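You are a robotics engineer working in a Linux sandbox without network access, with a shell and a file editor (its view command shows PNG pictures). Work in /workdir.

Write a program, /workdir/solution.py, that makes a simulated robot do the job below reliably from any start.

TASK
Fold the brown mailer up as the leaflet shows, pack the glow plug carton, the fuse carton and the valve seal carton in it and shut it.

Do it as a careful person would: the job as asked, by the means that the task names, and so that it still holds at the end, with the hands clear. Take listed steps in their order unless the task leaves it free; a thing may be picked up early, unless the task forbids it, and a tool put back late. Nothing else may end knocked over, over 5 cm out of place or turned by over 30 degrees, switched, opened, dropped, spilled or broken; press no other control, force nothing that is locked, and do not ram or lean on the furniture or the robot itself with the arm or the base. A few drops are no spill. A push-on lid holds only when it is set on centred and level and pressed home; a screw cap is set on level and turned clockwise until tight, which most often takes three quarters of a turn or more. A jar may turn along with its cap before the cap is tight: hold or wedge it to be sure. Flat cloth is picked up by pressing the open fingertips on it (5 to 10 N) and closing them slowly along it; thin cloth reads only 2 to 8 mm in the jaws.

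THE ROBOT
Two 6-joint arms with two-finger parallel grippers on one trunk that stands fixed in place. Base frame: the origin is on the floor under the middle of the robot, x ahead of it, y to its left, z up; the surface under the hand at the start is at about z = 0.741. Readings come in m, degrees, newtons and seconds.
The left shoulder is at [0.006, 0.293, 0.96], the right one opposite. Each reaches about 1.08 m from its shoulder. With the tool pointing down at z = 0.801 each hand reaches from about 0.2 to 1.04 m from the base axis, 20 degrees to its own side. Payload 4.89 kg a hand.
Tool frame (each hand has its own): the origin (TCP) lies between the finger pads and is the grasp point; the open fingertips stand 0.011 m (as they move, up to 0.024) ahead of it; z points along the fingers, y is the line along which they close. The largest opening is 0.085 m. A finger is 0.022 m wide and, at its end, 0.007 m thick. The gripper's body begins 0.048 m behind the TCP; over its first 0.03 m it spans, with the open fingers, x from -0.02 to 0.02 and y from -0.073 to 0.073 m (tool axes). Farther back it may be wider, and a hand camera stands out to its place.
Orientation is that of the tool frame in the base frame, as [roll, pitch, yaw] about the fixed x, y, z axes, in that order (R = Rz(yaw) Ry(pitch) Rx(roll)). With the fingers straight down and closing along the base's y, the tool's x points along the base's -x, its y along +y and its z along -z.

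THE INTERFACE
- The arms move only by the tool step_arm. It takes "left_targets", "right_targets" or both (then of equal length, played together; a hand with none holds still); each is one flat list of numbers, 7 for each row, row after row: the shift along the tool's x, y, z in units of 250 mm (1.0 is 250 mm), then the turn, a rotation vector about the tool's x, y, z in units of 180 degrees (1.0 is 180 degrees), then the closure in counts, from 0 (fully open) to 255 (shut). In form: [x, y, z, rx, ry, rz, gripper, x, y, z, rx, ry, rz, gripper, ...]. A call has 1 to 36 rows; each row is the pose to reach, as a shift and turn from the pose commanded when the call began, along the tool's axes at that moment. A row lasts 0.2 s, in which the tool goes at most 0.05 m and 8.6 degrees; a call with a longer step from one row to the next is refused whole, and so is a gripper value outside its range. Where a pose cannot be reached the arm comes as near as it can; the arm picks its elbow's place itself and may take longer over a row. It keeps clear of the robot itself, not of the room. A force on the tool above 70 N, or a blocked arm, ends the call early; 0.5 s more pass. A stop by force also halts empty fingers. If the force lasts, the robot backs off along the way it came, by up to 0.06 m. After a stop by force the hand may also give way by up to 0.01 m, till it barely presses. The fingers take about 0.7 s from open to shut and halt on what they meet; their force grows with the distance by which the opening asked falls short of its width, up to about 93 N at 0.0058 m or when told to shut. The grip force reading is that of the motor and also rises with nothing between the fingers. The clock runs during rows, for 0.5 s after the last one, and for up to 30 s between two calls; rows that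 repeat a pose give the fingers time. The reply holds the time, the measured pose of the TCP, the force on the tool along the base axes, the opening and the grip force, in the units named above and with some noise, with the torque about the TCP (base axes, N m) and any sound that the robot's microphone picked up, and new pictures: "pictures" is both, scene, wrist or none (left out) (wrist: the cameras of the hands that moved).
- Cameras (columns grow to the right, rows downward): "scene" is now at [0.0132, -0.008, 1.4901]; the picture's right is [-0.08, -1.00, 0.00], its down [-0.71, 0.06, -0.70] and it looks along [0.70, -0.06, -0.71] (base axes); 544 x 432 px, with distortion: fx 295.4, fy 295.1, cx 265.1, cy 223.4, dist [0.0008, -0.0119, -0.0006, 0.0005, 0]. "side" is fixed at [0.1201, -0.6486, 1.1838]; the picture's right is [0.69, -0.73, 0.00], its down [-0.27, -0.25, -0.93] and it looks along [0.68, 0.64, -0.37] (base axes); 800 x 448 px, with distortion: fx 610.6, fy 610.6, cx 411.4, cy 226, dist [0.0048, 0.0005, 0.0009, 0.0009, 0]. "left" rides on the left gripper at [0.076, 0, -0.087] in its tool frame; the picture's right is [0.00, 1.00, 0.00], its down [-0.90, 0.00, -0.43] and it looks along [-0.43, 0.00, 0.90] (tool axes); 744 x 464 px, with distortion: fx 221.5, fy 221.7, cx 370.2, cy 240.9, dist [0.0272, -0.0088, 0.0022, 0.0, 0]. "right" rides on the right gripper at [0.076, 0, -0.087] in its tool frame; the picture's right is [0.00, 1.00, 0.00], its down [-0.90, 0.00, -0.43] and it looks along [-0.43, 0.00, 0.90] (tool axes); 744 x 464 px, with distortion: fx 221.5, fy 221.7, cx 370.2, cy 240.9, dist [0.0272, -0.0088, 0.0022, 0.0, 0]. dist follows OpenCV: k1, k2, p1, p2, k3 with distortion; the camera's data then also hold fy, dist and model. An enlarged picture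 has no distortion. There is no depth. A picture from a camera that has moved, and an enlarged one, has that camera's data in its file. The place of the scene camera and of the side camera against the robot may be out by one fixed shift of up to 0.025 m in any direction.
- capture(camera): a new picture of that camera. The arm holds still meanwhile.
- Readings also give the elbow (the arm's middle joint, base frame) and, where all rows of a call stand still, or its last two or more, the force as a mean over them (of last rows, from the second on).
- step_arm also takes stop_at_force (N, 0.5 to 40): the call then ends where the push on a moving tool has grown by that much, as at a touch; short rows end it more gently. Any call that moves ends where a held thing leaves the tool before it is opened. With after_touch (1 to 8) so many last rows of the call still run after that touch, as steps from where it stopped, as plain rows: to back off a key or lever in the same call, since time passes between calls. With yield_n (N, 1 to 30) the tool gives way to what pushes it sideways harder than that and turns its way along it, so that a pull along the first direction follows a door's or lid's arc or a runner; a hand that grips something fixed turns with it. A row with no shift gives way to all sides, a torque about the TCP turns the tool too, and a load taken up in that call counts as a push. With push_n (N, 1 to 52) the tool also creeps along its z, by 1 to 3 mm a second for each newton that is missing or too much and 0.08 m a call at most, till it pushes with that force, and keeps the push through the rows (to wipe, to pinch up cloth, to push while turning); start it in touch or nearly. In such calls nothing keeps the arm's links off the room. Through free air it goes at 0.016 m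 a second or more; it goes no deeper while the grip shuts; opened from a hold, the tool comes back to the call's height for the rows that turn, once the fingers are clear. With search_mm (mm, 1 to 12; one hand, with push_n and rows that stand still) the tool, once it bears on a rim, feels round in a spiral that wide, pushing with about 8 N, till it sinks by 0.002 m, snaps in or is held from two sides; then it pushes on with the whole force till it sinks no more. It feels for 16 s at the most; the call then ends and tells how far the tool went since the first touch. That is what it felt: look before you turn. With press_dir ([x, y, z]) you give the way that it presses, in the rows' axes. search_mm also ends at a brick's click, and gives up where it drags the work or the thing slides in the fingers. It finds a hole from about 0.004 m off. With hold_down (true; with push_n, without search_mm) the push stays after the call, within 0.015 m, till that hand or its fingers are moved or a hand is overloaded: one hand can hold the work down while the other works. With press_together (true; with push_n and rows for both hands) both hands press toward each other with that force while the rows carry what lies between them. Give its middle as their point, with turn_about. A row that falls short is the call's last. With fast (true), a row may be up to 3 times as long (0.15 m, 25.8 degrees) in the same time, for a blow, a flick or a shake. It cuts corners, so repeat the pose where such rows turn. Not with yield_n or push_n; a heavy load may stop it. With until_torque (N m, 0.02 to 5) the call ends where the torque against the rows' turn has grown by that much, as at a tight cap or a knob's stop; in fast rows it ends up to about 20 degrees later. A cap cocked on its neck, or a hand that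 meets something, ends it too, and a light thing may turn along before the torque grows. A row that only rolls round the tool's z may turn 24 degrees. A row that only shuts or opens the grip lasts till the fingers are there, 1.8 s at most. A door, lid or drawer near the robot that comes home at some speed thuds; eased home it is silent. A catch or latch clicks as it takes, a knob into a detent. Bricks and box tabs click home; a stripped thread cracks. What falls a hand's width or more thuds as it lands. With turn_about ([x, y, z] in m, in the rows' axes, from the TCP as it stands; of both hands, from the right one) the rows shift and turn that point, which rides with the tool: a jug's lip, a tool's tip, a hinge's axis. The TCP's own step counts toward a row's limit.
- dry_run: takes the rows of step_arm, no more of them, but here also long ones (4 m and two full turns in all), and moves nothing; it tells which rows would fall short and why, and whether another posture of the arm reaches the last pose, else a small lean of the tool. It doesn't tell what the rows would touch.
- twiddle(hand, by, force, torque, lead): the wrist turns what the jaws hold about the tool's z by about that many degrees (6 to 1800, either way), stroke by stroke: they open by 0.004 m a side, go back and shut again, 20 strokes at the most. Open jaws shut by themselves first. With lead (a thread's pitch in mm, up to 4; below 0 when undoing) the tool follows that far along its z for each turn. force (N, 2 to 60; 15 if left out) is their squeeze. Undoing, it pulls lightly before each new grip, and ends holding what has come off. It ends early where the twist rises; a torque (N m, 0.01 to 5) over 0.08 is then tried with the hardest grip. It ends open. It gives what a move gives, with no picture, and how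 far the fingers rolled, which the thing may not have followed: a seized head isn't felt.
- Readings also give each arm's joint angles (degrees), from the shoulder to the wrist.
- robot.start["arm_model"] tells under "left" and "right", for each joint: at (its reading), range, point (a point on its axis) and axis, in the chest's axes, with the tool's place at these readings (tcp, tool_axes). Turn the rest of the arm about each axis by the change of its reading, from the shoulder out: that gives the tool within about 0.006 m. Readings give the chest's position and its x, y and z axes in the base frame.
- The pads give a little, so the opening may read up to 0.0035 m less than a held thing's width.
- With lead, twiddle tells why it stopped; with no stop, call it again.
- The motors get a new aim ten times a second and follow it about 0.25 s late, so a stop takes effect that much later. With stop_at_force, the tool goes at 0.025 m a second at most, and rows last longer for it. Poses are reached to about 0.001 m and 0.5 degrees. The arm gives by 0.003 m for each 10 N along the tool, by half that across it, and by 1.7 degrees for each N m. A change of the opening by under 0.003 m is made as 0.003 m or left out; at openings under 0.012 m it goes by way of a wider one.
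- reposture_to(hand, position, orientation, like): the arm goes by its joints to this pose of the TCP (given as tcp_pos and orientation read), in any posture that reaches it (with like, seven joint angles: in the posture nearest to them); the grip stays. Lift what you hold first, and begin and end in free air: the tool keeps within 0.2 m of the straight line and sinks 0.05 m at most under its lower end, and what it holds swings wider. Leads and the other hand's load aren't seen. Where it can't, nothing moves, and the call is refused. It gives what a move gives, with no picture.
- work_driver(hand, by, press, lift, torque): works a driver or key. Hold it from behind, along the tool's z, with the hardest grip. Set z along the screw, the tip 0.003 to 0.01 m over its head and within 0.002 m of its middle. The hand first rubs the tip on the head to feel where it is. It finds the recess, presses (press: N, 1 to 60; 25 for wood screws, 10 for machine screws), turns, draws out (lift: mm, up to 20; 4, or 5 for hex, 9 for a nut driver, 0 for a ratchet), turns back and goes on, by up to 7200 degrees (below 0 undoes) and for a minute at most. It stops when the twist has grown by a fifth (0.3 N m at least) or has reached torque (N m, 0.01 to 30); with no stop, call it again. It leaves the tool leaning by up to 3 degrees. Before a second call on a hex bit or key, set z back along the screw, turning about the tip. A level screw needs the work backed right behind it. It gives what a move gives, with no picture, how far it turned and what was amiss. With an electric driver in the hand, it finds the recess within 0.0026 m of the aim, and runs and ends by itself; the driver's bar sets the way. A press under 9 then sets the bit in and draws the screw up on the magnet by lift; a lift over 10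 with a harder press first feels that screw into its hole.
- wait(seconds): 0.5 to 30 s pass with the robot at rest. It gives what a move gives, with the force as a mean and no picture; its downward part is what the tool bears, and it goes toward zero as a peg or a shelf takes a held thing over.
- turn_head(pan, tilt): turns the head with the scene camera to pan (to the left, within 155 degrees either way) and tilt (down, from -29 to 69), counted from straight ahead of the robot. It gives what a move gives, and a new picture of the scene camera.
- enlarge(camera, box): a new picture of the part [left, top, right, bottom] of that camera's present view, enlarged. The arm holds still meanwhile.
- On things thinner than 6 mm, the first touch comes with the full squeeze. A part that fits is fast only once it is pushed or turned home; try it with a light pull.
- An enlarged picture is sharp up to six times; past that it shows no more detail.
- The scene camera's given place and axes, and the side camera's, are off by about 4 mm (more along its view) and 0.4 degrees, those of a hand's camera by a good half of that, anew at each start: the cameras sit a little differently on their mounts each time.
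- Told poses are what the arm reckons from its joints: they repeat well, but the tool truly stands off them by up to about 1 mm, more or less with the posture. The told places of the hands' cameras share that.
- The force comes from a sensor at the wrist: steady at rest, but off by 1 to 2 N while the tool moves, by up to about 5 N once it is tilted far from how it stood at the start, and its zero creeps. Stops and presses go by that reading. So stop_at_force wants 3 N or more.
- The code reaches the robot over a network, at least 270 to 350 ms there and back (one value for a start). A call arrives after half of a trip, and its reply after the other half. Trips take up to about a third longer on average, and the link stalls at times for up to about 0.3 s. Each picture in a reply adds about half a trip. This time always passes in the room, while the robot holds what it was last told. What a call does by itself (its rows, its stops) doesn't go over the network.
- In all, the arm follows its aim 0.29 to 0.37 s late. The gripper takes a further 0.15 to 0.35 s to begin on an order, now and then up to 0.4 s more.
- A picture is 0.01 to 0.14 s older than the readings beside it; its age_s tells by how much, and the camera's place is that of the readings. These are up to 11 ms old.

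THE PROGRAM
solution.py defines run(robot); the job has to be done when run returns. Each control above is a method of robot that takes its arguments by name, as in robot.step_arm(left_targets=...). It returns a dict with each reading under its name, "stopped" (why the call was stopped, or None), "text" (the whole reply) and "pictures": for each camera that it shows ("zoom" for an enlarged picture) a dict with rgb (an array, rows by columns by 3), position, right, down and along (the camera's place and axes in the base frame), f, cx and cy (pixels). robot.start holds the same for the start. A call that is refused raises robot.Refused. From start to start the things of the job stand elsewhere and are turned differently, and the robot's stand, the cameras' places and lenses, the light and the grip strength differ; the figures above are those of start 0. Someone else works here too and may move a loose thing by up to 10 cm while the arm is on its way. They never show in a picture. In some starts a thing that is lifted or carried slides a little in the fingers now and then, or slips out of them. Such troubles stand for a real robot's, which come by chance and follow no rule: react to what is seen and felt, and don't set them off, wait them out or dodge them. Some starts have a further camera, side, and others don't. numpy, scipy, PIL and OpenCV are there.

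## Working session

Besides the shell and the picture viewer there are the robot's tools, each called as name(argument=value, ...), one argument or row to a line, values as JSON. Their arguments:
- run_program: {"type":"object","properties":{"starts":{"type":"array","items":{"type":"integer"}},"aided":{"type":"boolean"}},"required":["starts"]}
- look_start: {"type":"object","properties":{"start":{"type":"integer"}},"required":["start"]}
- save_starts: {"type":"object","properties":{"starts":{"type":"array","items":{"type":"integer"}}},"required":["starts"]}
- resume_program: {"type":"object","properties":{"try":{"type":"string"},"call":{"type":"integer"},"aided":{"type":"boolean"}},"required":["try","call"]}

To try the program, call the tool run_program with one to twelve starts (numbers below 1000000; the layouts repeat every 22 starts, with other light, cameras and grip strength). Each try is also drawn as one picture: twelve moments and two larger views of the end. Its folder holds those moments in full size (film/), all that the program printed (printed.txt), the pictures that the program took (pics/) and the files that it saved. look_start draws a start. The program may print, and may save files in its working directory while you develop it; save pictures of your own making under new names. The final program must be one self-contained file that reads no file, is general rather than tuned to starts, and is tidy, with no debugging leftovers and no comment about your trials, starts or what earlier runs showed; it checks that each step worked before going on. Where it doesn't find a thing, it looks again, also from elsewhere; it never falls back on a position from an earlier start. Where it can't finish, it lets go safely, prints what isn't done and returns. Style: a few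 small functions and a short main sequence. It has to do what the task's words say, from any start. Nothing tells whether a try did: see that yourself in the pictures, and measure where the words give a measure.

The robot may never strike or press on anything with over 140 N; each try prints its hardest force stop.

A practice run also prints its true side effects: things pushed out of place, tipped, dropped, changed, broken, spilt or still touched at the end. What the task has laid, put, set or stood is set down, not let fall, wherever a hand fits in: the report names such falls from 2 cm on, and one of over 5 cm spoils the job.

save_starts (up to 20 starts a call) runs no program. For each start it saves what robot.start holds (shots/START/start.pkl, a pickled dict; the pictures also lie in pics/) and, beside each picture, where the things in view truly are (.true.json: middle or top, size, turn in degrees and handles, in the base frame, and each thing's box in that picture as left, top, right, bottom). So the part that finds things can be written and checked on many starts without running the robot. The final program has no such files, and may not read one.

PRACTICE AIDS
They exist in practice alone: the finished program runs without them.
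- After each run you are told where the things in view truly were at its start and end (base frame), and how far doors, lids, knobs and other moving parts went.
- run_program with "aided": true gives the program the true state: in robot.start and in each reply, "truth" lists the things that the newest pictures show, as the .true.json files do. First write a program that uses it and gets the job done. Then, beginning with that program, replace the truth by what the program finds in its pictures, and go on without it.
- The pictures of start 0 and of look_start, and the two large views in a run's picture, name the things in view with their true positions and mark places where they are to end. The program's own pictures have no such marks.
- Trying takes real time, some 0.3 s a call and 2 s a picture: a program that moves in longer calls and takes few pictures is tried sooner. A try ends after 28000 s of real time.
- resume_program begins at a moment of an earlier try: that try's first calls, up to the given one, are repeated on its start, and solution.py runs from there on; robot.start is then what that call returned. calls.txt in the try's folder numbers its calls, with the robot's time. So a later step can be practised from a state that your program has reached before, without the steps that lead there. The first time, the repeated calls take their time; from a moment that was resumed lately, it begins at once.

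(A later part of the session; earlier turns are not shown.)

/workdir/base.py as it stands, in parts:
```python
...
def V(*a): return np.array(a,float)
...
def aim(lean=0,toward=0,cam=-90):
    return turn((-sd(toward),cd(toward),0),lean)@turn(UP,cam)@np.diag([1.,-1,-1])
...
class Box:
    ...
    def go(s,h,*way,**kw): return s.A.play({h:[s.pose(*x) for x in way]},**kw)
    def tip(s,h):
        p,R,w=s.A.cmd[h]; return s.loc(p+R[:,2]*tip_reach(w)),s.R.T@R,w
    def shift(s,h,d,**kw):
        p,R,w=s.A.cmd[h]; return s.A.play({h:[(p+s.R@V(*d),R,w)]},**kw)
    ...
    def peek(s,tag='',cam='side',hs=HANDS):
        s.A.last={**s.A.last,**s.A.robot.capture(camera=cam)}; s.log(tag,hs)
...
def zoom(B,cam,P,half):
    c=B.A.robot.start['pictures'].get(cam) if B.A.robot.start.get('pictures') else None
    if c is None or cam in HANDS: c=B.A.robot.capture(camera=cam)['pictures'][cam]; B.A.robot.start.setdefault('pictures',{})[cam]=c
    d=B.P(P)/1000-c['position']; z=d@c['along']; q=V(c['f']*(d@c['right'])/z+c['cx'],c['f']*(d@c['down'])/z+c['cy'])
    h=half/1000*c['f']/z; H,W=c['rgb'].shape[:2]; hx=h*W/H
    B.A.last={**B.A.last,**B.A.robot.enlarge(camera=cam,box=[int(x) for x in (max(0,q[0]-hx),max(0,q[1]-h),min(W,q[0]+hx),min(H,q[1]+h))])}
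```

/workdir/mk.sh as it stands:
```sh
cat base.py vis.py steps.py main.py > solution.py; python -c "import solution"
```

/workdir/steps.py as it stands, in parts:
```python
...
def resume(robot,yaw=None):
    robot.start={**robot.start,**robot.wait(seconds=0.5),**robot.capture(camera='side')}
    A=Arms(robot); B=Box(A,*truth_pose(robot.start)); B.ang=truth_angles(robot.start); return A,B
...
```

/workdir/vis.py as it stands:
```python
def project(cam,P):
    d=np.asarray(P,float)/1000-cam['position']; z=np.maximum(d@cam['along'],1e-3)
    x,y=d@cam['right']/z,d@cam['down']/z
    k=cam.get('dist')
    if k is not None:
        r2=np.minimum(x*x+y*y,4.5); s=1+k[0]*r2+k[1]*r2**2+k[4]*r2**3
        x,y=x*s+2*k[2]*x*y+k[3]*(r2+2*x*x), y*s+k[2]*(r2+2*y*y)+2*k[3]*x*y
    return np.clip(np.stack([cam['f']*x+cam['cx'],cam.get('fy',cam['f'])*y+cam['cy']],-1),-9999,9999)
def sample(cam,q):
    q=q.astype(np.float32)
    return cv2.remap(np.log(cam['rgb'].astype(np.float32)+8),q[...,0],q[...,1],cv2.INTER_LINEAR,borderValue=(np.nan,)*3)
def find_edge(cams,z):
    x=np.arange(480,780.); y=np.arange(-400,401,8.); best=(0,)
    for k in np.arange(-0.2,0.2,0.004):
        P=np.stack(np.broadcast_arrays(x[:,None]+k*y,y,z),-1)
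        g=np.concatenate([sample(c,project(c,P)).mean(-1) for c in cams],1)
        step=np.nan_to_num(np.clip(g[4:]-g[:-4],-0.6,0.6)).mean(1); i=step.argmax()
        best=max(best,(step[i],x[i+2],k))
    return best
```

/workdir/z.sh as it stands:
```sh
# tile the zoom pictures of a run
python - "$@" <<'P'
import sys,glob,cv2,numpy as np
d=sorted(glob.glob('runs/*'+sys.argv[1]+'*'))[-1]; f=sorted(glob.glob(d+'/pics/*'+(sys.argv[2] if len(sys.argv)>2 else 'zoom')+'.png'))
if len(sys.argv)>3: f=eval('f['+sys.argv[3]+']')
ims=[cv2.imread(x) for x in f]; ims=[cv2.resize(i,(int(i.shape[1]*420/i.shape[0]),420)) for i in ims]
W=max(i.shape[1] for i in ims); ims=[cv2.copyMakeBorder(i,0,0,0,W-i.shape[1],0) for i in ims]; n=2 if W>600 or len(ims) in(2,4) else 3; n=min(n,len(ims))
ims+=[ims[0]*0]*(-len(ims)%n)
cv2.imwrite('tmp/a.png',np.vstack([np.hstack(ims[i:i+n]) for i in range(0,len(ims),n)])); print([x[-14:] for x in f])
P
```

View /workdir/tmp/a.png

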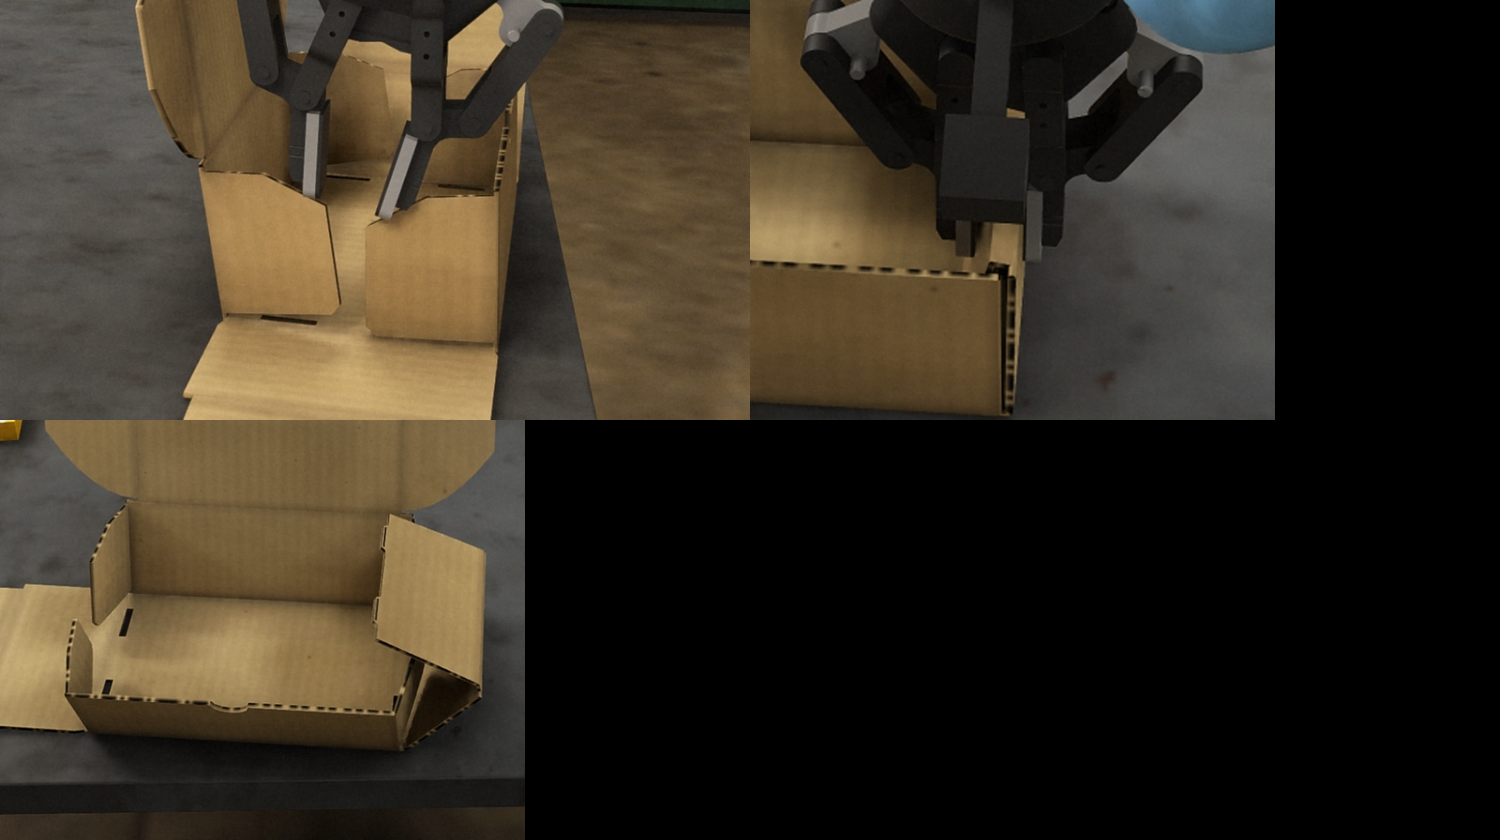

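```bash
cd /workdir && cat model.py chk.py
```

```text
"""offline model: kinematics, gripper outline, blank panels (mm)"""
import numpy as np, cv2, pickle
from scipy.spatial.transform import Rotation as Rot
S=pickle.load(open('/workdir/shots/6/start.pkl','rb')); AM=S['arm_model']; CH=np.array([0,0,0.96])
J=[0,1,3,4,5,6]
def fk(h,q):
    m=AM[h]; R=np.eye(3); t=np.zeros(3); pts=[]; axs=[]
    for k,j in enumerate(J):
        a=np.array(m['axis'][j]); a=a/np.linalg.norm(a); p=np.array(m['point'][j])
        pts.append(R@p+t+CH); axs.append(R@a)
        Q=Rot.from_rotvec(a*np.radians(q[k]-m['at'][j])).as_matrix()
        t=t+R@(p-Q@p); R=R@Q
    return R@np.array(m['tcp'])+t+CH, R@np.array(m['tool_axes']).T, np.array(pts), np.array(axs)
def home(h): return np.array(AM[h]['at'])[J]
def ik(h,p,R,q):
    q=np.array(q,float); rg=np.array(AM[h]['range'])[J]
    for i in range(40):
        p0,R0,pts,axs=fk(h,q); e=np.r_[p-p0,0.3*Rot.from_matrix(R@R0.T).as_rotvec()]
        if np.linalg.norm(e)<2e-4: break
        Jm=np.vstack([np.cross(axs,p0-pts).T,0.3*axs.T])
        d=np.degrees(Jm.T@np.linalg.solve(Jm@Jm.T+1e-5*np.eye(6),e)); d*=min(1,12/np.abs(d).max())
        q=np.clip(q+d,rg[:,0],rg[:,1])
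    return q,np.linalg.norm(e)*1000
def boxpts(lo,hi,d=4):
    ax=[np.linspace(a,b,max(2,int(abs(b-a)/d)+1)) for a,b in zip(lo,hi)]
    G=np.stack(np.meshgrid(*ax,indexing='ij'),-1); m=np.ones(G.shape[:3],bool); m[1:-1,1:-1,1:-1]=False
    return G[m]
def link(a,b,r,x):
    n=int(np.linalg.norm(np.subtract(a,b))/4)+2; c=np.linspace(a,b,n); an=np.arange(0,6.28,0.7)
    c=(c[:,None]+r*np.stack([np.cos(an),np.sin(an)],-1)).reshape(-1,2)
    return np.vstack([np.c_[np.full(len(c),xx),c] for xx in np.linspace(-x,x,5)])
def tipz(w): return -81+56.7*np.cos(np.arcsin((w/2+6.8-13.2)/56.7))+48.7
def gripper(w):
    out={}; f=w/2; tz=tipz(w); A=(f+6.8,tz-48.7); B=(A[0]+17,A[1]-6.5)
    s=(f+6.8-13.2)/56.7; C=(np.interp(w,[0,35,85],[55,62,63.5]),np.interp(w,[0,35,85],[-65,-75,-91]))
    for sg,n in((1,'+'),(-1,'-')):
        M=np.array([1,sg,1])
        out['pad'+n]=boxpts((-11,f,tz-37.5),(11,f+6.5,tz),2)*M
        out['sup'+n]=boxpts((-7.5,f+6.5,tz-42),(7.5,f+12.5,tz-6),3)*M
        out['link'+n]=np.vstack([link((13.2,-81),A,6,19.5),link(A,B,6,13.5),link(B,C,6.5,13.5)])*M
    out['palm']=np.vstack([boxpts((-15,-15,-50),(15,15,-65),5),boxpts((-20,-32,-65),(20,32,-75),5),boxpts((-30,-42,-75),(30,42,-105),6)])
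    an=np.arange(0,6.28,0.2)
    out['body']=np.vstack([np.c_[r*np.cos(an),r*np.sin(an),np.full(len(an),z)] for z,r in [(z,38) for z in range(-105,-150,-8)]+[(z,40) for z in range(-150,-250,-10)]])
    out['cam']=np.vstack([boxpts((63,-13,-82),(95,13,-116),5),boxpts((38,-6,-110),(65,6,-128),5)])
    out['block']=boxpts((-62,-15,-84),(-30,15,-122),5)
    return out
def rect(u0,u1,v0,v1): return [(u0,v0),(u1,v0),(u1,v1),(u0,v1)]
PAN={'base':(None,None,None,rect(-98,98,-56.5,56.5)),
 'fw':('base',(0,-56.5),(-1,0),rect(-96,96,-125.2,-56.5)),'bw':('base',(0,56.5),(1,0),rect(-96,96,56.5,125.2)),
 'l':('bw',(0,125.2),(1,0),rect(-88,88,125.2,235.2)),'tf':('l',(0,235.2),(1,0),[(-83,235.2),(83,235.2),(83,280),(77,291),(63,297),(-63,297),(-77,291),(-83,280)])}
for s,n in((1,'r'),(-1,'l')):
    m=lambda P,t=1:[(s*a,t*b) for a,b in P]
    ear=[(94.9,60),(149,60),(149,108.5),(124,123),(94.9,124.5)]
    PAN[n+'fe']=('fw',(s*94.9,0),(0,-s),m(ear,-1)); PAN[n+'be']=('bw',(s*94.9,0),(0,-s),m(ear))
    PAN[n+'ow']=('base',(s*98.3,0),(0,-s),m(rect(98.3,167.3,-58.5,58.5)))
    PAN[n+'wt']=(n+'ow',(s*167.3,0),(0,-s),m(rect(167.3,174,-54,54)))
    PAN[n+'iw']=(n+'wt',(s*174,0),(0,-s),m([(174,-52),(242,-52),(245.5,-40),(245.5,40),(242,52),(174,52)]))
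    PAN[n+'lw']=('l',(s*87.2,0),(0,-s),m([(87.2,127),(112,136),(135,152),(149,172),(149,206),(87.2,226)]))
def frames(ang):
    F={}
    for n,(par,p,a,poly) in PAN.items():
        if par is None: F[n]=(np.eye(3),np.zeros(3)); continue
        R,t=F[par]; p=np.array([*p,1.5]); Q=Rot.from_rotvec(np.array([*a,0.])*np.radians(ang.get(n,0))).as_matrix()
        F[n]=(R@Q,t+R@(p-Q@p))
    return F
def pdist(P,poly):
    """signed distance of points (panel frame) to the slab"""
    A=np.array(poly,float); B=np.roll(A,-1,0); E=B-A
    if np.sum(A[:,0]*B[:,1]-A[:,1]*B[:,0])<0: return pdist(P,poly[::-1])
    D=P[:,None,:2]-A; t=np.clip((D*E).sum(-1)/(E*E).sum(-1),0,1)
    d=np.linalg.norm(D-t[...,None]*E,axis=-1).min(1); ins=((E[:,0]*D[...,1]-E[:,1]*D[...,0])>=0).all(1)
    d=np.where(ins,-d,d); z=np.abs(P[:,2]-1.5)-1.5
    return np.where((d<0)&(z<0),np.maximum(d,z),np.hypot(np.maximum(d,0),np.maximum(z,0)))
def cloud(p,R,w): return {k:v@R.T+p for k,v in gripper(w).items()}
def clear(cl,ang,edge,lim=8):
    F=frames(ang); out={}; P=np.vstack(list(cl.values())); lab=np.concatenate([[k]*len(v) for k,v in cl.items()])
    for n,(R,t) in F.items():
        Q=(P-t)@R; near=np.abs(Q[:,2]-1.5)<lim+2
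        if not near.any(): continue
        d=pdist(Q[near],PAN[n][3]); i=d.argmin()
        if d[i]<lim: out[n]=(round(float(d[i]),1),str(lab[near][i]))
    a=np.stack([edge-P[:,1],np.maximum(P[:,2],-40-P[:,2])],-1); d=np.where((a<0).all(1),a.max(1),np.linalg.norm(np.maximum(a,0),axis=1)); i=d.argmin()
    if d[i]<lim: out['table']=(round(float(d[i]),1),str(lab[i]))
    return out
def capsules(h,q):
    p,R,pts,axs=fk(h,q); w3=pts[5]+axs[5]*0; w2=pts[4]; w1=pts[3]; el=pts[2]
    z=R[:,2]; c=p-z*0.242
    return [(el,w1,0.05),(w1,w2,0.052),(w2,c,0.052),(c+z*0.09,c-z*0.03,0.045),(pts[1],el+(pts[1]-pts[0]),0.06)]
def segd(P,a,b):
    e=b-a; t=np.clip((P-a)@e/(e@e),0,1); return np.linalg.norm(P-a-t[:,None]*e,axis=1)
def draw(ang,cls,az,el,size=420,sc=0.8,ctr=(0,30,70)):
    im=np.full((size,size,3),255,np.uint8); a,e=np.radians([az,el])
    d=np.array([np.sin(a)*np.cos(e),np.cos(a)*np.cos(e),-np.sin(e)]); r=np.array([np.cos(a),-np.sin(a),0]); dn=np.cross(d,r)
    P=[];C=[]
    for i,(n,(R,t)) in enumerate(frames(ang).items()):
        poly=np.array(PAN[n][3]); lo,hi=poly.min(0),poly.max(0)
        G=np.stack(np.meshgrid(np.arange(lo[0],hi[0],1.),np.arange(lo[1],hi[1],1.)),-1).reshape(-1,2); G=np.c_[G,np.full(len(G),1.5)]
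        G=G[pdist(G,PAN[n][3])<0]; P.append(G@R.T+t); k=0.55+0.4*abs(R[:,2]@np.array([0.3,0.5,0.81]))
        C.append(np.tile(np.array([110+i%3*25,190,235])*k,(len(G),1)))
    for cl in cls:
        for k,v in cl.items(): P.append(v); C.append(np.tile((0,0,255) if 'pad' in k else (200,80,0) if k in('cam','block') else (60,60,60),(len(v),1)))
    P=np.vstack(P)-ctr; C=np.vstack(C); o=np.argsort(-P@d); x=(P[o]@r*sc+size/2).astype(int); y=(P[o]@dn*sc+size/2).astype(int)
    m=(x>=0)&(x<size-1)&(y>=0)&(y<size-1); im[y[m],x[m]]=C[o][m]
    return im
if __name__=='__main__':
    for h in AM: print(fk(h,home(h))[0],S[h+'_tcp_pos'],fk(h,home(h))[2])
    print([round(tipz(w),1) for w in (0,20,35,50,65,85)])
    R=Rot.from_euler('xyz',[180,0,180],degrees=True).as_matrix()
    ang=dict(fw=74,bw=74,rfe=82,rbe=82,row=46,lbe=30); cl=cloud(np.array([-40,0,27.]),R,0)
    print(clear(cl,ang,-30))
    cv2.imwrite('tmp/m.png',np.hstack([draw(ang,[cl],a,e) for a,e in((30,30),(90,0),(0,0))]))
from model import *
import model
np.set_printoptions(precision=1, suppress=True, linewidth=170)
def V(*a): return np.array(a,float)
def sd(a): return np.sin(np.radians(a))
def cd(a): return np.cos(np.radians(a))
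def ori(z,x):
    z=V(*z); z/=np.linalg.norm(z); x=V(*x); x=x-z*(x@z); x/=np.linalg.norm(x)
    return np.column_stack([x,np.cross(z,x),z])
def aim(lean,toward,cam):
    """tool leaning by lean from vertical, its wrist towards azimuth toward (0=+u, 90=+v); camera at azimuth cam before leaning"""
    return Rot.from_rotvec(np.radians(lean)*V(-sd(toward),cd(toward),0)).as_matrix()@ori((0,0,-1),(cd(cam),sd(cam),0))
def touch(panel,spot,ang,R,gap=0):
    Q,t=frames(ang)[panel]; n=-Q[:,2]
    return Q@V(*spot,0)+t+n*(11*abs(R[:,0]@n)+6.5*abs(R[:,1]@n)+gap)
RB=Rot.from_euler('z',-90,degrees=True).as_matrix()
class Chk:
    def __init__(s,edge,xs=(0.56,0.68),y=0.0,v=False):
        s.v=v
        s.edge=edge; s.xs=xs; s.y=y; s.q={(h,x):home(h) for h in AM for x in xs}; s.cl={}; s.ims=[]; s.pose={}
        for k in s.q: s.q[k]=ik(k[0],V(0.55,0.2 if k[0]=='left' else -0.2,1.0),np.diag([-1,1,-1.]),s.q[k])[0]; s.pose[k]=fk(k[0],s.q[k])[:2]
    def at(s,h,tip,R,w,ang,tag='',show=None,lim=8):
        p=V(*tip)-R[:,2]*tipz(w); s.cl[h]=cloud(p,R,w); msg=''
        for x in s.xs:
            P=V(x-s.edge/1000,s.y,0.74)+RB@p/1000; p0,R0=s.pose[h,x]; rv=Rot.from_matrix(R0.T@RB@R).as_rotvec(); n=int(np.linalg.norm(rv)/0.3+np.linalg.norm(P-p0)/0.1)+1
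            for k in range(1,n+1): s.q[h,x],e=ik(h,p0+(P-p0)*k/n,R0@Rot.from_rotvec(rv*k/n).as_matrix(),s.q[h,x])
            s.pose[h,x]=(P,RB@R); q=s.q[h,x]
            msg+=(' q%s'%q.round().astype(int) if s.v else '')+(' MISS%.0f'%e if e>1 else '')+(' j4%s'%(fk(h,q)[2][3:5]*1000).round().ravel() if fk(h,q)[2][3:5,0].min()<0.29 else '')
        c=clear(s.cl[h],ang,s.edge,lim)
        if len(s.cl)==2:
            from scipy.spatial import cKDTree
            a,b=[np.vstack(list(v.values())) for v in s.cl.values()]; d=cKDTree(a).query(b)[0].min()
            A,B=[capsules(k,s.q[k,s.xs[0]]) for k in AM]
            d2=min(segd(np.linspace(a[0],a[1],12),b[0],b[1]).min()-a[2]-b[2] for a in A for b in B)*1000
            if min(d,d2)<60: c['hands']=(round(d),round(d2))
        print(tag,h[0],V(*tip).round(),msg,' '.join(f'{k}:{v[0]},{v[1]}' for k,v in c.items()))
        if show: s.ims.append(np.hstack([draw(ang,list(s.cl.values()),a,e,size=400) for a,e in show]))
    def save(s): cv2.imwrite('/workdir/tmp/m.png',np.vstack(s.ims))
VW=((30,30),(-90,0),(0,0),(0,90))
```

```bash
cd /workdir && cat runs/017_start11/printed.txt | cut -c1-260 && sed -n '/^def draw_up/,$p' runs/017_start11/solution.py && tail -50 runs/017_start11/calls.txt | cut -c1-100; tail -32 runs/018_start11/calls.txt | cut -c1-100
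```

```text
239  M[0. 0. 2.] 0 t0 lbe=80 lfe=80 rfe=76 rlw=1 row=40
245 on ears | l [-100.2    1.    70.9] F[0.  0.7 4.1] w85.3 M[0. 0. 2.] 0 t0 bw=64 fw=63 lbe=80 lfe=80 rbe=80 tf=1
247 drawn | l [-96.8   1.   67.6] F[-0.8  0.4  4.3] w60.0 M[0. 0. 2.] 0 t0 bw=74 fw=75 lbe=85 lfe=85 rbe=80 tf=1
249 drawn | l [-93.3   2.   63.6] F[-1.1  1.   5.1] w37.2 M[0. 0. 2.] 0 t0 bw=78 fw=85 lbe=84 lfe=90 rbe=80 tf=1
251 drawn | l [-90.1   3.1  59.4] F[-1.  -0.7  7.8] w18.0 M[0. 0. 2.] 0 t0 bw=80 fw=86 lbe=85 lfe=91 rfe=79 tf=1
258 upright | l [-90.    3.2  59.3] F[-0.5 -0.   6.8] w18.0 | r [148.4  -9.3 125.5] F[ 0.9  0.5 -0.2] w62.0 M[0. 0. 2.] 0 t0 bw=81 fw=86 lbe=85 lfe=91 riw=4 rlw=1 row=84 rwt=4
261 over30 | l [-90.2   3.2  59.3] F[-1.1 -0.3  7. ] w18.0 | r [110.2  -9.  118.8] F[ 1.9 -0.5  0.4] w61.6 M[0. 0. 2.] 0 t0 lbe=85 lfe=91 rbe=90 rfe=90 riw=13 rlw=1 row=90 rwt=18
263 over60 | l [-89.9   3.3  59.3] F[-0.3 -0.1  7.3] w18.0 | r [89.8 -9.1 99.7] F[1.7 0.9 1.2] w62.0 M[0. 0. 2.] 0 t0 lbe=85 lfe=91 rbe=90 rfe=90 riw=13 rlw=1 row=90 rwt=45
266 over90 | l [-90.    3.1  59.1] F[-0.5 -0.2  6.6] w18.4 | r [81.9 -9.  73.5] F[0.5 0.7 2.2] w62.0 M[0. 0. 2.] 0 t0 fw=86 lbe=85 lfe=91 rbe=90 rfe=90 riw=28 rlw=1 row=90 rwt=63
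269 in30 | l [-90.    2.8  58.8] F[-0.3 -0.3  5.7] w18.4 | r [80.2 -9.  52.7] F[-0.   0.1  3.1] w51.6 M[0. 0. 2.] 0 t0 fw=87 lbe=85 lfe=91 rbe=90 rfe=90 riw=50 rlw=1 row=90 rwt=70
273 in60 | l [-90.    2.8  58.4] F[-0.7 -0.1  5.5] w18.4 | r [84.5 -9.2 36.1] F[-1.2 -0.1  2.9] w31.2 M[0. 0. 2.] 0 t0 fw=87 lbe=84 lfe=90 rbe=90 rfe=90 riw=73 rlw=1 row=90 rwt=75
277 in80 | l [-90.1   3.1  59.2] F[-0.2  1.1  3. ] w18.0 | r [91.6 -9.6 30.7] F[-0.4  0.9  2.6] w18.0 M[1. 0. 2.] 0 t0 fw=86 lbe=80 lfe=90 rbe=89 rfe=89 riw=91 rlw=1 row=89 rwt=77
280 pinch10 | l [-90.1   2.9  59.2] F[-0.3  0.9  3.8] w18.4 | r [94.5 -9.8 29.2] F[-1.3  0.6  3. ] w14.0 M[ 2. -1.  2.] 0 t0 fw=86 lbe=79 lfe=88 rbe=89 rfe=90 riw=102 rlw=1 row=90 rwt=72
282 pinch5 | l [-90.1   2.9  58.9] F[-0.8  0.7  3.1] w18.4 | r [95.  -9.6 29.2] F[ 1.5 -0.7  4.3] w9.2 M[ 0. -1.  2.] 0 t0 fw=87 lbe=79 lfe=88 rbe=90 rfe=90 riw=111 rlw=1 row=90 rwt=69
286 rolled | l [-90.    3.   58.3] F[-0.2  0.4  1.5] w18.4 | r [ 94.8 -10.3 147.9] F[-0.   0.2 -0.7] w25.6 M[33. -1. 75.] 0 t27 lbe=55 lfe=58 liw=6 low=10 lwt=6 rbe=89 rfe=89 riw=95 row=88 rwt=58
294  M[ 225. -100.  153.] 17 t47 bw=81 fw=82 lfe=63 rbe=89 rfe=89 riw=93 rlw=1 row=88 rwt=58 tf=1
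294  M[  0.   0. 153.] -0 t47 bw=81 fw=82 lfe=63 rbe=89 rfe=89 riw=93 rlw=1 row=88 rwt=58 tf=1
def draw_up(B,h):
    s=SIDE[h]
    def at(t,sink):
        k=np.clip((t-64)/28,0,1); v=56.5+61*cd(t)-38*sd(t)
        return (s*(101-11*k),2.7*k*k,1.5+61*sd(t)+38*cd(t)-sink),aim(7*k*k,-90,90-90*s),min(85,2*(v-6.5))
    B.go(h,at(64,-90),at(64,-12)); B.go(h,at(64,4),step=4); B.peek('on ears',hs=[h])
    for a in((64,74),(74,84),(84,92)):
        B.go(h,*[at(t,5) for t in np.linspace(*a,5)[1:]]); B.peek('drawn',hs=[h])
def roll(B,h,v=-10):
    s=SIDE[h]; n=h[0]; R=aim(); w=62
    def edge(t): return (s*(98.3+143.7*cd(t)+1.5+w/2+12.5),v,1.5+143.7*sd(t)-20),R,w
    p=V(*edge(36)[0])
    B.go(h,(p+V(15,0,110),R,w),(p+V(15,0,-5),R,w))
    B.go(h,*[edge(t) for t in np.linspace(38,88,14)]); B.peek('upright')
    def over(t): return (s*(98.3-54*sd(t)+1.5*cd(t)+w/2+6.5),v,70.5+54*cd(t)+1.5*sd(t)),R,w
    for a in((0,30),(30,60),(60,90)):
        B.go(h,*[over(t) for t in np.linspace(*a,7)[1:]]); B.peek('over%d'%a[1])
    zoom(B,'scene',(0,0,50),130)
    def inside(t):
        ui=91.6-42*cd(t)-1.5*sd(t); uo=np.interp(t,(0,15,40),(112,112,101))
        return (s*(ui+uo)/2,v,70.5-42*sd(t)+1.5*cd(t)),R,uo-ui
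    for a in((0,30),(30,60),(60,80)):
        B.go(h,*[inside(t) for t in np.linspace(*a,7)[1:]]); B.peek('in%d'%a[1])
    B.go(h,*[((s*95,v,28),R,10)]*4); B.peek('pinch10')
    B.go(h,*[((s*95,v,28),R,5)]*4); B.peek('pinch5')
    B.go(h,*[((s*95,v,28),R,25)]*3); B.shift(h,(0,0,120)); B.peek('rolled')
def run(robot):
    A,B=resume(robot); park(B,'left','right'); sync(A); retruth(B)
    draw_up(B,'left'); zoom(B,'side',(0,0,60),130)
    roll(B,'right'); park(B,'right')
    B.shift('left',(0,0,60)); park(B,'left'); retruth(B)
    zoom(B,'scene',(0,0,50),130); B.log(hs=[])
100 226.9 s step_arm
101 228.3 s step_arm
102 229.5 s step_arm
103 233.7 s step_arm
104 234.0 s capture
105 234.4 s enlarge
106 235.8 s wait
107 236.1 s capture
108 238.8 s step_arm
109 239.1 s capture
110 243.0 s step_arm
111 244.8 s step_arm
112 245.0 s capture
113 247.0 s step_arm
114 247.2 s capture
115 249.2 s step_arm
116 249.5 s capture
117 251.4 s step_arm
118 251.7 s capture
119 252.1 s enlarge
120 254.2 s step_arm
121 258.0 s step_arm
122 258.3 s capture
123 260.6 s step_arm
124 260.9 s capture
125 263.2 s step_arm
126 263.5 s capture
127 265.8 s step_arm
128 266.1 s capture
129 266.6 s capture
130 267.0 s enlarge
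131 269.3 s step_arm
132 269.6 s capture
133 272.6 s step_arm
134 272.9 s capture
135 275.8 s step_arm
136 277.0 s step_arm
137 277.2 s capture
138 280.0 s step_arm
139 280.3 s capture
140 282.4 s step_arm
141 282.7 s capture
142 284.8 s step_arm
143 286.4 s step_arm
144 286.7 s capture
145 289.0 s step_arm
146 290.4 s step_arm
147 294.1 s step_arm
148 294.4 s capture
149 294.8 s enlarge
117 253.2 s step_arm
118 254.4 s step_arm
119 254.7 s capture
120 255.1 s enlarge
121 257.3 s step_arm
122 261.0 s step_arm
123 261.3 s capture
124 266.0 s step_arm
125 266.3 s capture
126 268.6 s step_arm
127 268.9 s capture
128 270.8 s step_arm
129 273.2 s step_arm
130 273.5 s capture
131 275.9 s step_arm
132 276.2 s capture
133 278.1 s step_arm
134 278.4 s capture
135 280.3 s step_arm
136 280.6 s capture
137 281.0 s capture
138 281.4 s enlarge
139 284.0 s step_arm
140 284.2 s capture
141 286.2 s step_arm
142 288.7 s step_arm
143 289.0 s capture
144 292.3 s step_arm
145 293.6 s step_arm
146 297.4 s step_arm
147 297.7 s capture
148 298.1 s enlarge
```

```bash
cd /workdir && cat > main.py <<'E'
def run(robot):
    A,B=resume(robot); h='right'; A.cmd[h]=A.cmd[h][:2]+(5,)
    B.peek('start'); print(A.last['text'][-600:]); zoom(B,'right',(90,-30,10),40)
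    for i in range(6):
        B.shift(h,(0,0,-2),step=1); B.peek('down')
    zoom(B,'right',(90,-30,10),40)
    p,R,w=B.tip(h)
    B.go(h,*[(p+V(0,0,6),R,25)]*3); B.peek('open'); B.go(h,((80,p[1],28),R,60),step=5); B.peek('open'); B.shift(h,(0,0,120),step=15); B.peek('rolled')
    zoom(B,'scene',(90,0,50),90)
E
sh mk.sh
```

```text
(no output)
```

resume_program(
  try="runs/017_start11",
  call=141,
  aided=true,
)

```text
start 11: the program ran to its end; ended at 306 s after 27 calls; force stops 0; side effects: post box left front ear is still touched; picture: runs/019_start11/film.png
truly, at the start (base frame, m): brown mailer middle [0.723, 0.068, 0.749], turned -90.0 degrees; glow plug carton middle [0.931, 0.284, 0.757], turned 4.0 degrees; brown mailer inside top [0.727, 0.068, 0.75], turned -90.0 degrees; fuse carton middle [0.776, -0.338, 0.755], turned -60.0 degrees; valve seal carton middle [0.628, -0.256, 0.756], turned -49.0 degrees; brown mailer left front ear middle [0.634, 0.188, 0.749], turned to -0.0 degrees (shut 90.0, open 0.0); brown mailer right front ear middle [0.632, -0.052, 0.749], turned to -0.0 degrees (shut 90.0, open 0.0); brown mailer front wall middle [0.632, 0.068, 0.749], turned to 0.0 degrees (shut 90.0, open 0.0); brown mailer right inner wall middle [0.722, -0.14, 0.749], turned to 0.0 degrees (shut 90.0, open 0.0); brown mailer right wall top middle [0.722, -0.103, 0.749], turned to 0.0 degrees (shut 90.0, open 0.0); brown mailer left outer wall middle [0.723, 0.201, 0.749], turned to -0.0 degrees (shut 90.0, open 0.0); brown mailer right outer wall middle [0.722, -0.065, 0.749], turned to -0.0 degrees (shut 90.0, open 0.0); brown mailer left wall top middle [0.723, 0.239, 0.749], turned to 0.0 degrees (shut 90.0,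 open 0.0); brown mailer left inner wall middle [0.724, 0.276, 0.749], turned to 0.0 degrees (shut 90.0, open 0.0); brown mailer left back ear middle [0.813, 0.188, 0.749], turned to 0.0 degrees (shut 90.0, open 0.0); brown mailer right back ear middle [0.812, -0.053, 0.749], turned to 0.0 degrees (shut 90.0, open 0.0)
truly, at the end (base frame, m): brown mailer middle [0.653, 0.066, 0.749], turned -95.0 degrees; glow plug carton middle [0.931, 0.284, 0.757], turned 4.0 degrees; brown mailer inside top [0.657, 0.066, 0.75], turned -95.0 degrees; fuse carton middle [0.776, -0.338, 0.755], turned -60.0 degrees; valve seal carton middle [0.628, -0.256, 0.756], turned -49.0 degrees; brown mailer left back ear middle [0.704, 0.163, 0.788], turned to 75.8 degrees (shut 90.0, open 0.0); brown mailer left front ear middle [0.623, 0.167, 0.786], turned to 82.4 degrees (shut 90.0, open 0.0); brown mailer left outer wall middle [0.664, 0.199, 0.749], turned to 0.3 degrees (shut 90.0, open 0.0); brown mailer right inner wall middle [0.644, -0.043, 0.821], turned to 65.1 degrees (shut 90.0, open 0.0); brown mailer left lid wing middle [0.755, 0.171, 0.867], turned to 0.0 degrees (shut 90.0, open 0.0); brown mailer left wall top middle [0.667, 0.236, 0.749], turned to 0.0 degrees (shut 90.0, open 0.0); brown mailer right lid wing middle [0.736, -0.054, 0.867], turned to 0.9 degrees (shut 90.0, open 0.0); brown mailer back wall middle [0.719, 0.061, 0.782], turned to 72.9 degrees (shut 90.0, open 0.0); brown mailer front wall middle [0.59, 0.071, 0.782], turned to 78.7 degrees (shut 90.0, open 0.0); brown mailer right wall top middle [0.641, -0.075, 0.806], turned to 43.8 degrees (shut 90.0, open 0.0); brown mailer right front ear middle [0.606, -0.031, 0.786], turned to 77.9 degrees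 (shut 90.0, open 0.0)
truly, parts that move: brown mailer left front ear turns from 90 (shut) to 0 (open) degrees: -0 at the start, -0 to 91.2 on the way, 82.4 at the end; brown mailer right front ear turns from 90 (shut) to 0 (open) degrees: -0 at the start, -0 to 90 on the way, 77.9 at the end; brown mailer front wall turns from 90 (shut) to 0 (open) degrees: 0 at the start, 0 to 87 on the way, 78.7 at the end; brown mailer right inner wall turns from 90 (shut) to 0 (open) degrees: 0 at the start, 0 to 110.7 on the way, 65.1 at the end; brown mailer right wall top turns from 90 (shut) to 0 (open) degrees: 0 at the start, 0 to 77.3 on the way, 43.8 at the end; brown mailer left outer wall turns from 90 (shut) to 0 (open) degrees: -0 at the start, -0 to 0.3 on the way, 0.3 at the end; brown mailer right outer wall turns from 90 (shut) to 0 (open) degrees: -0 at the start, -0 to 90.4 on the way, 87 at the end; brown mailer left wall top turns from 90 (shut) to 0 (open) degrees: 0 at the start, 0 to 0 on the way, 0 at the end
284 start | l [-90.2   3.9  58.9] F[-0.4  0.2  2.1] w18.4 | r [94.8 -8.9 29.3] F[0.2 1.5 2.3] w9.2 M[0. 0. 2.] -0 t0 fw=87 lbe=79 lfe=88 rbe=90 rfe=90 riw=111 rlw=1 row=90 rwt=69
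taken
287 down | l [-90.1   3.9  58.8] F[-0.5  0.3  2.7] w18.4 | r [94.5 -8.9 29.3] F[ 0.8 -2.3  8.4] w9.2 M[0. 0. 2.] -0 t0 fw=87 lbe=79 lfe=88 rbe=90 rfe=90 riw=111 rlw=1 row=90 rwt=69
289 down | l [-90.1   3.8  58.9] F[-0.6  0.7  2.1] w18.4 | r [94.4 -8.7 29.3] F[ 1.5 -1.7 11.9] w9.2 M[-1. -0.  2.] -0 t0 fw=87 lbe=79 lfe=88 rbe=90 rfe=90 riw=111 rlw=1 row=90 rwt=69
291 down | l [-90.1   3.8  58.9] F[-0.8  0.7  2.2] w18.4 | r [94.4 -8.6 29.3] F[ 2.4 -2.8 16.1] w9.2 M[-1. -0.  2.] -0 t0 fw=87 lbe=79 lfe=88 rbe=90 rfe=90 riw=111 rlw=1 row=90 rwt=69
293 down | l [-90.1   3.7  59. ] F[-0.7  0.6  1.9] w18.4 | r [94.4 -8.6 29.3] F[ 3.1 -4.  20.4] w9.2 M[-1. -0.  2.] -0 t0 fw=87 lbe=79 lfe=88 rbe=90 rfe=90 riw=111 rlw=1 row=90 rwt=70
294 down | l [-90.1   3.6  59.1] F[-0.4  0.9  2. ] w18.4 | r [94.2 -8.6 29.4] F[ 3.6 -5.3 24.6] w9.2 M[-1. -0.  2.] -0 t0 fw=87 lbe=79 lfe=88 rbe=90 rfe=90 riw=111 rlw=1 row=90 rwt=70
296 down | l [-90.    3.5  59.1] F[-0.4  0.8  2. ] w18.4 | r [94.2 -8.6 29.4] F[ 4.3 -6.1 28.8] w9.2 M[-1. -0.  2.] -0 t0 fw=86 lbe=79 lfe=88 rbe=90 rfe=90 riw=110 rlw=1 row=90 rwt=70
299 open | l [-90.1   3.9  58.7] F[-0.3  0.4  2. ] w18.4 | r [94.2 -8.7 22.1] F[-0.8 -0.1  0. ] w25.2 M[-1. -0.  2.] -0 t0 fw=87 lbe=79 lfe=88 rbe=90 rfe=90 riw=110 row=90 rwt=69
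301 open | l [-90.1   4.   58.7] F[-0.4  0.4  2.2] w18.4 | r [80.4 -8.5 26.4] F[0.1 0.4 0.7] w60.0 M[2. 0. 2.] 1 t0 bw=82 fw=86 lbe=77 lfe=85 rbe=89 rfe=89 riw=83 row=87 rwt=56
304 rolled | l [-90.1   3.9  58.6] F[0.  0.7 1.7] w18.4 | r [ 80.5  -8.8 146.9] F[-0.2  0.2 -0.5] w60.0 M[ 4. -1.  2.] -0 t0 bw=73 fw=79 lbe=76 lfe=82 rfe=78 riw=65 rlw=1 rwt=44
```

```bash
cd /workdir && sh z.sh 019
```

```text
['s/179_zoom.png', 's/194_zoom.png', 's/202_zoom.png']
```

View /workdir/tmp/a.png

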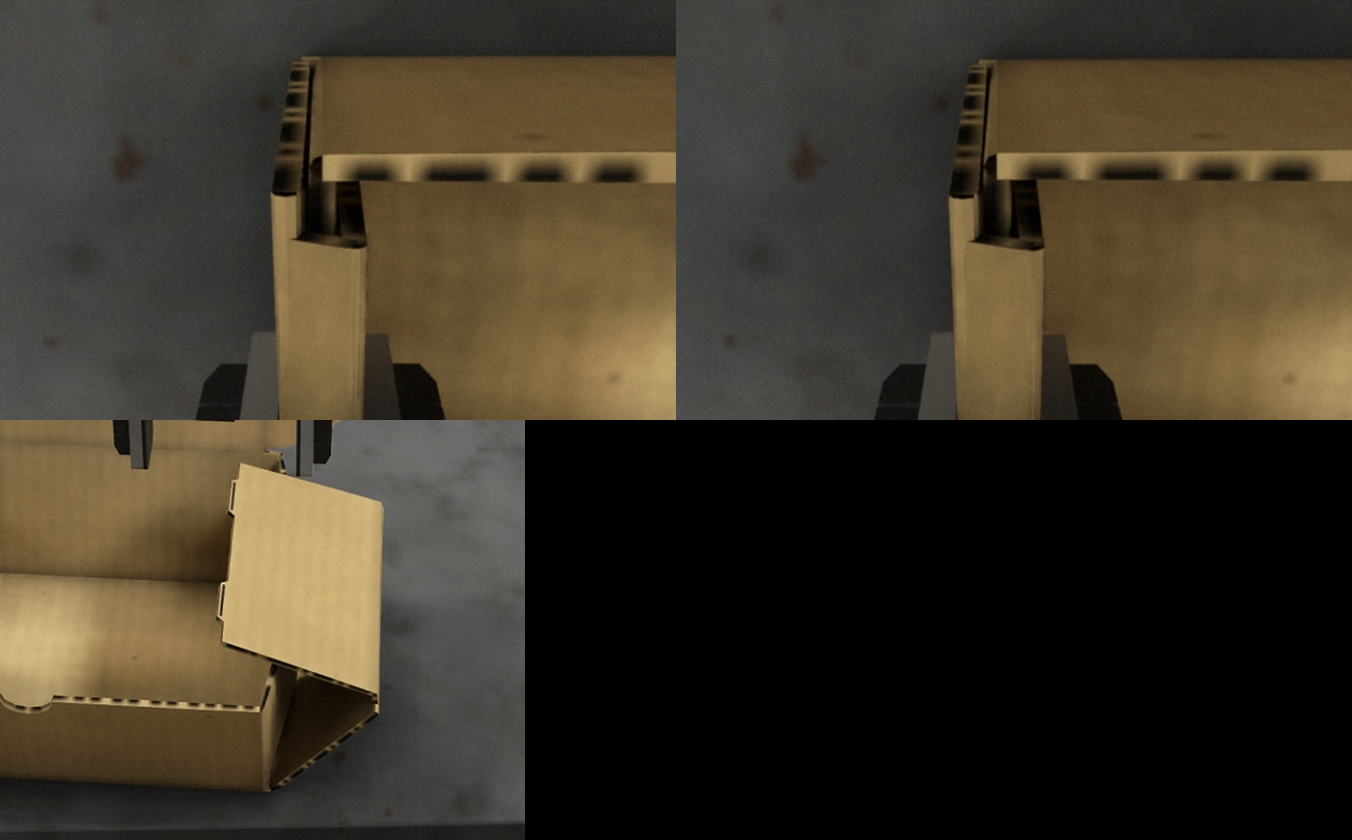

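```bash
cd /workdir && cat > main.py <<'E'
def run(robot):
    A,B=resume(robot); h='right'; A.cmd[h]=A.cmd[h][:2]+(5,)
    p,R,w=B.tip(h)
    B.go(h,*[(p,R,13)]*3); B.peek('loose')
    R=aim(30,-90)
    B.go(h,((95,25,28),R,13),step=5); B.peek('lean')
    B.go(h,((95,25,6),R,13),step=2,stop_at_force=4); B.peek('touch')
    for i in range(5):
        B.shift(h,(0,0,-2),step=1); B.peek('down')
    B.go(h,((95,25,30),R,13),step=5); B.peek('up')
    B.go(h,*[((95,25,30),R,40)]*3); B.peek('open'); B.shift(h,(0,0,120),step=15); B.peek('rolled')
    zoom(B,'scene',(90,0,50),90)
E
sh mk.sh
```

```text
(no output)
```

resume_program(
  try="runs/017_start11",
  call=141,
  aided=true,
)

```text
start 11: the program ran to its end; ended at 310 s after 27 calls; force stops 0; side effects: post box left front ear is still touched; picture: runs/020_start11/film.png
truly, at the start (base frame, m): brown mailer middle [0.723, 0.068, 0.749], turned -90.0 degrees; glow plug carton middle [0.931, 0.284, 0.757], turned 4.0 degrees; brown mailer inside top [0.727, 0.068, 0.75], turned -90.0 degrees; fuse carton middle [0.776, -0.338, 0.755], turned -60.0 degrees; valve seal carton middle [0.628, -0.256, 0.756], turned -49.0 degrees; brown mailer left front ear middle [0.634, 0.188, 0.749], turned to -0.0 degrees (shut 90.0, open 0.0); brown mailer right front ear middle [0.632, -0.052, 0.749], turned to -0.0 degrees (shut 90.0, open 0.0); brown mailer front wall middle [0.632, 0.068, 0.749], turned to 0.0 degrees (shut 90.0, open 0.0); brown mailer right inner wall middle [0.722, -0.14, 0.749], turned to 0.0 degrees (shut 90.0, open 0.0); brown mailer right wall top middle [0.722, -0.103, 0.749], turned to 0.0 degrees (shut 90.0, open 0.0); brown mailer left outer wall middle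 [0.723, 0.201, 0.749], turned to -0.0 degrees (shut 90.0, open 0.0); brown mailer right outer wall middle [0.722, -0.065, 0.749], turned to -0.0 degrees (shut 90.0, open 0.0); brown mailer left wall top middle [0.723, 0.239, 0.749], turned to 0.0 degrees (shut 90.0, open 0.0); brown mailer left inner wall middle [0.724, 0.276, 0.749], turned to 0.0 degrees (shut 90.0, open 0.0); brown mailer left back ear middle [0.813, 0.188, 0.749], turned to 0.0 degrees (shut 90.0, open 0.0); brown mailer right back ear middle [0.812, -0.053, 0.749], turned to 0.0 degrees (shut 90.0, open 0.0)
truly, at the end (base frame, m): brown mailer middle [0.666, 0.067, 0.749], turned -89.0 degrees; glow plug carton middle [0.931, 0.284, 0.757], turned 4.0 degrees; brown mailer inside top [0.67, 0.067, 0.75], turned -89.0 degrees; fuse carton middle [0.776, -0.338, 0.755], turned -60.0 degrees; valve seal carton middle [0.628, -0.256, 0.756], turned -49.0 degrees; brown mailer left front ear middle [0.632, 0.165, 0.784], turned to 81.1 degrees (shut 90.0, open 0.0); brown mailer left back ear middle [0.702, 0.168, 0.785], turned to 77.0 degrees (shut 90.0, open 0.0); brown mailer left lid wing middle [0.739, 0.18, 0.871], turned to 0.0 degrees (shut 90.0, open 0.0); brown mailer left outer wall middle [0.665, 0.2, 0.749], turned to 0.5 degrees (shut 90.0, open 0.0); brown mailer right lid wing middle [0.74, -0.045, 0.872], turned to 0.9 degrees (shut 90.0, open 0.0); brown mailer right wall top middle [0.667, -0.028, 0.819], turned to 69.9 degrees (shut 90.0, open 0.0); brown mailer left wall top middle [0.665, 0.238, 0.749], turned to 0.0 degrees (shut 90.0, open 0.0); brown mailer front wall middle [0.608, 0.066, 0.783], turned to 86.0 degrees (shut 90.0, open 0.0); brown mailer back wall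 middle [0.728, 0.067, 0.783], turned to 82.3 degrees (shut 90.0, open 0.0); brown mailer lid middle [0.74, 0.068, 0.872], turned to -0.2 degrees (shut 90.0, open 0.0); brown mailer right inner wall middle [0.667, -0.025, 0.786], turned to 109.2 degrees (shut 90.0, open 0.0)
truly, parts that move: brown mailer left front ear turns from 90 (shut) to 0 (open) degrees: -0 at the start, -0 to 87.8 on the way, 81.1 at the end; brown mailer right front ear turns from 90 (shut) to 0 (open) degrees: -0 at the start, -0 to 90 on the way, 89.5 at the end; brown mailer front wall turns from 90 (shut) to 0 (open) degrees: 0 at the start, 0 to 86.8 on the way, 86 at the end; brown mailer right inner wall turns from 90 (shut) to 0 (open) degrees: 0 at the start, 0 to 112.5 on the way, 109.2 at the end; brown mailer right wall top turns from 90 (shut) to 0 (open) degrees: 0 at the start, 0 to 70.7 on the way, 69.9 at the end; brown mailer left outer wall turns from 90 (shut) to 0 (open) degrees: -0 at the start, -0 to 1.6 on the way, 0.5 at the end; brown mailer right outer wall turns from 90 (shut) to 0 (open) degrees: -0 at the start, -0 to 90.3 on the way, 89.9 at the end; brown mailer left wall top turns from 90 (shut) to 0 (open) degrees: 0 at the start, 0 to 0 on the way, 0 at the end
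286 loose | l [-90.1   3.9  58.7] F[-0.4  0.4  2.3] w18.4 | r [94.5 -9.1 28.5] F[-0.9 -0.1 -0.3] w13.6 M[2. 0. 2.] -0 t0 fw=87 lbe=77 lfe=86 rbe=90 rfe=90 riw=106 rlw=1 row=90 rwt=68
289 lean | l [-90.1   3.9  58.8] F[-0.4  0.8  2.1] w18.4 | r [95.  24.8 27.2] F[ 0.1  1.  -0.8] w13.6 M[-0. 12.  2.] 7 t0 fw=86 lbe=77 lfe=85 rbe=90 rfe=90 riw=112 row=90 rwt=67
291 touch | l [-90.2   3.9  59. ] F[-0.4  0.5  1.8] w18.4 | r [94.9 24.4 23.4] F[-0.5  1.8 -0.6] w13.6 M[-0. 12.  2.] 7 t0 fw=86 lbe=77 lfe=85 rbe=90 rfe=90 riw=111 row=90 rwt=69
293 down | l [-90.1   3.9  59.2] F[-0.3  0.4  1.7] w18.4 | r [94.8 24.5 23.4] F[-0.4  1.5  2.2] w13.6 M[-0. 12.  2.] 7 t0 fw=86 lbe=77 lfe=85 rbe=90 rfe=90 riw=111 row=90 rwt=69
295 down | l [-90.1   3.8  59.2] F[-0.4  0.4  1.3] w18.4 | r [94.8 24.5 23.3] F[0.7 1.3 6.4] w13.6 M[-0. 12.  2.] 7 t0 fw=86 lbe=77 lfe=85 rbe=90 rfe=90 riw=111 row=90 rwt=69
296 down | l [-90.1   3.8  59.3] F[-0.6  0.4  2.8] w18.4 | r [94.9 25.  21.7] F[1.5 1.8 4.8] w14.0 M[-0. 12.  2.] 7 t0 fw=86 lbe=77 lfe=85 rbe=90 rfe=90 riw=110 row=90 rwt=70
299 down | l [-90.4   4.1  60.3] F[0.1 0.5 2.2] w18.4 | r [94.5 24.9 17.3] F[0.1 1.2 3.1] w13.2 M[-0. 13.  2.] 6 t0 fw=86 lbe=77 lfe=85 rbe=90 rfe=90 riw=110 row=90 rwt=70
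301 down | l [-90.4   4.   60.3] F[-0.5  0.9  2.1] w18.4 | r [94.5 24.8 16.9] F[0.2 0.7 6.1] w13.2 M[-0. 13.  2.] 6 t0 fw=86 lbe=77 lfe=85 rbe=90 rfe=90 riw=109 row=90 rwt=71
303 up | l [-90.4   4.1  60.2] F[-0.2  0.8  2.8] w18.4 | r [95.4 24.6 29.8] F[-0.8  1.7 -2.9] w12.8 M[ 2. 13.  5.] 6 t2 fw=86 lbe=77 lfe=84 low=2 rbe=90 rfe=90 riw=109 row=90 rwt=70
305 open | l [-90.4   4.1  60.2] F[-0.1  0.4  2.1] w18.4 | r [95.3 24.8 30.2] F[-1.1  1.6 -1.7] w40.0 M[ 2. 13.  2.] 6 t0 fw=86 lbe=77 lfe=81 rbe=90 rfe=90 riw=109 rlw=1 row=90 rwt=70
308 rolled | l [-90.4   4.   60.1] F[-0.5  0.5  1.7] w18.4 | r [ 95.   25.1 150.1] F[-0.7  2.  -1.9] w40.0 M[ 2. 12.  2.] 6 t0 bw=82 fw=86 lbe=77 lfe=81 riw=109 rlw=1 rwt=70
```

```bash
cd /workdir && cat > main.py <<'E'
def run(robot):
    A,B=resume(robot); h='right'; A.cmd[h]=A.cmd[h][:2]+(5,)
    p,R,w=B.tip(h)
    B.go(h,*[(p,R,20)]*3); B.peek('loose',hs=[h])
    R=aim(30,-90)
    B.go(h,((95,15,28),R,20),step=5); B.peek('lean',hs=[h])
    B.go(h,((95,15,6),R,20),step=2,stop_at_force=4); B.peek('touch',hs=[h])
    for i in range(8):
        B.shift(h,(0,0,-3),step=1); B.peek('down',hs=[h])
    B.go(h,((95,15,30),R,20),step=5); B.peek('up',hs=[h])
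    B.go(h,*[((95,15,30),R,40)]*3); B.peek('open',hs=[h]); B.shift(h,(0,0,120),step=15); B.peek('rolled',hs=[h])
    zoom(B,'scene',(90,0,50),90)
E
sh mk.sh
```

```text
(no output)
```

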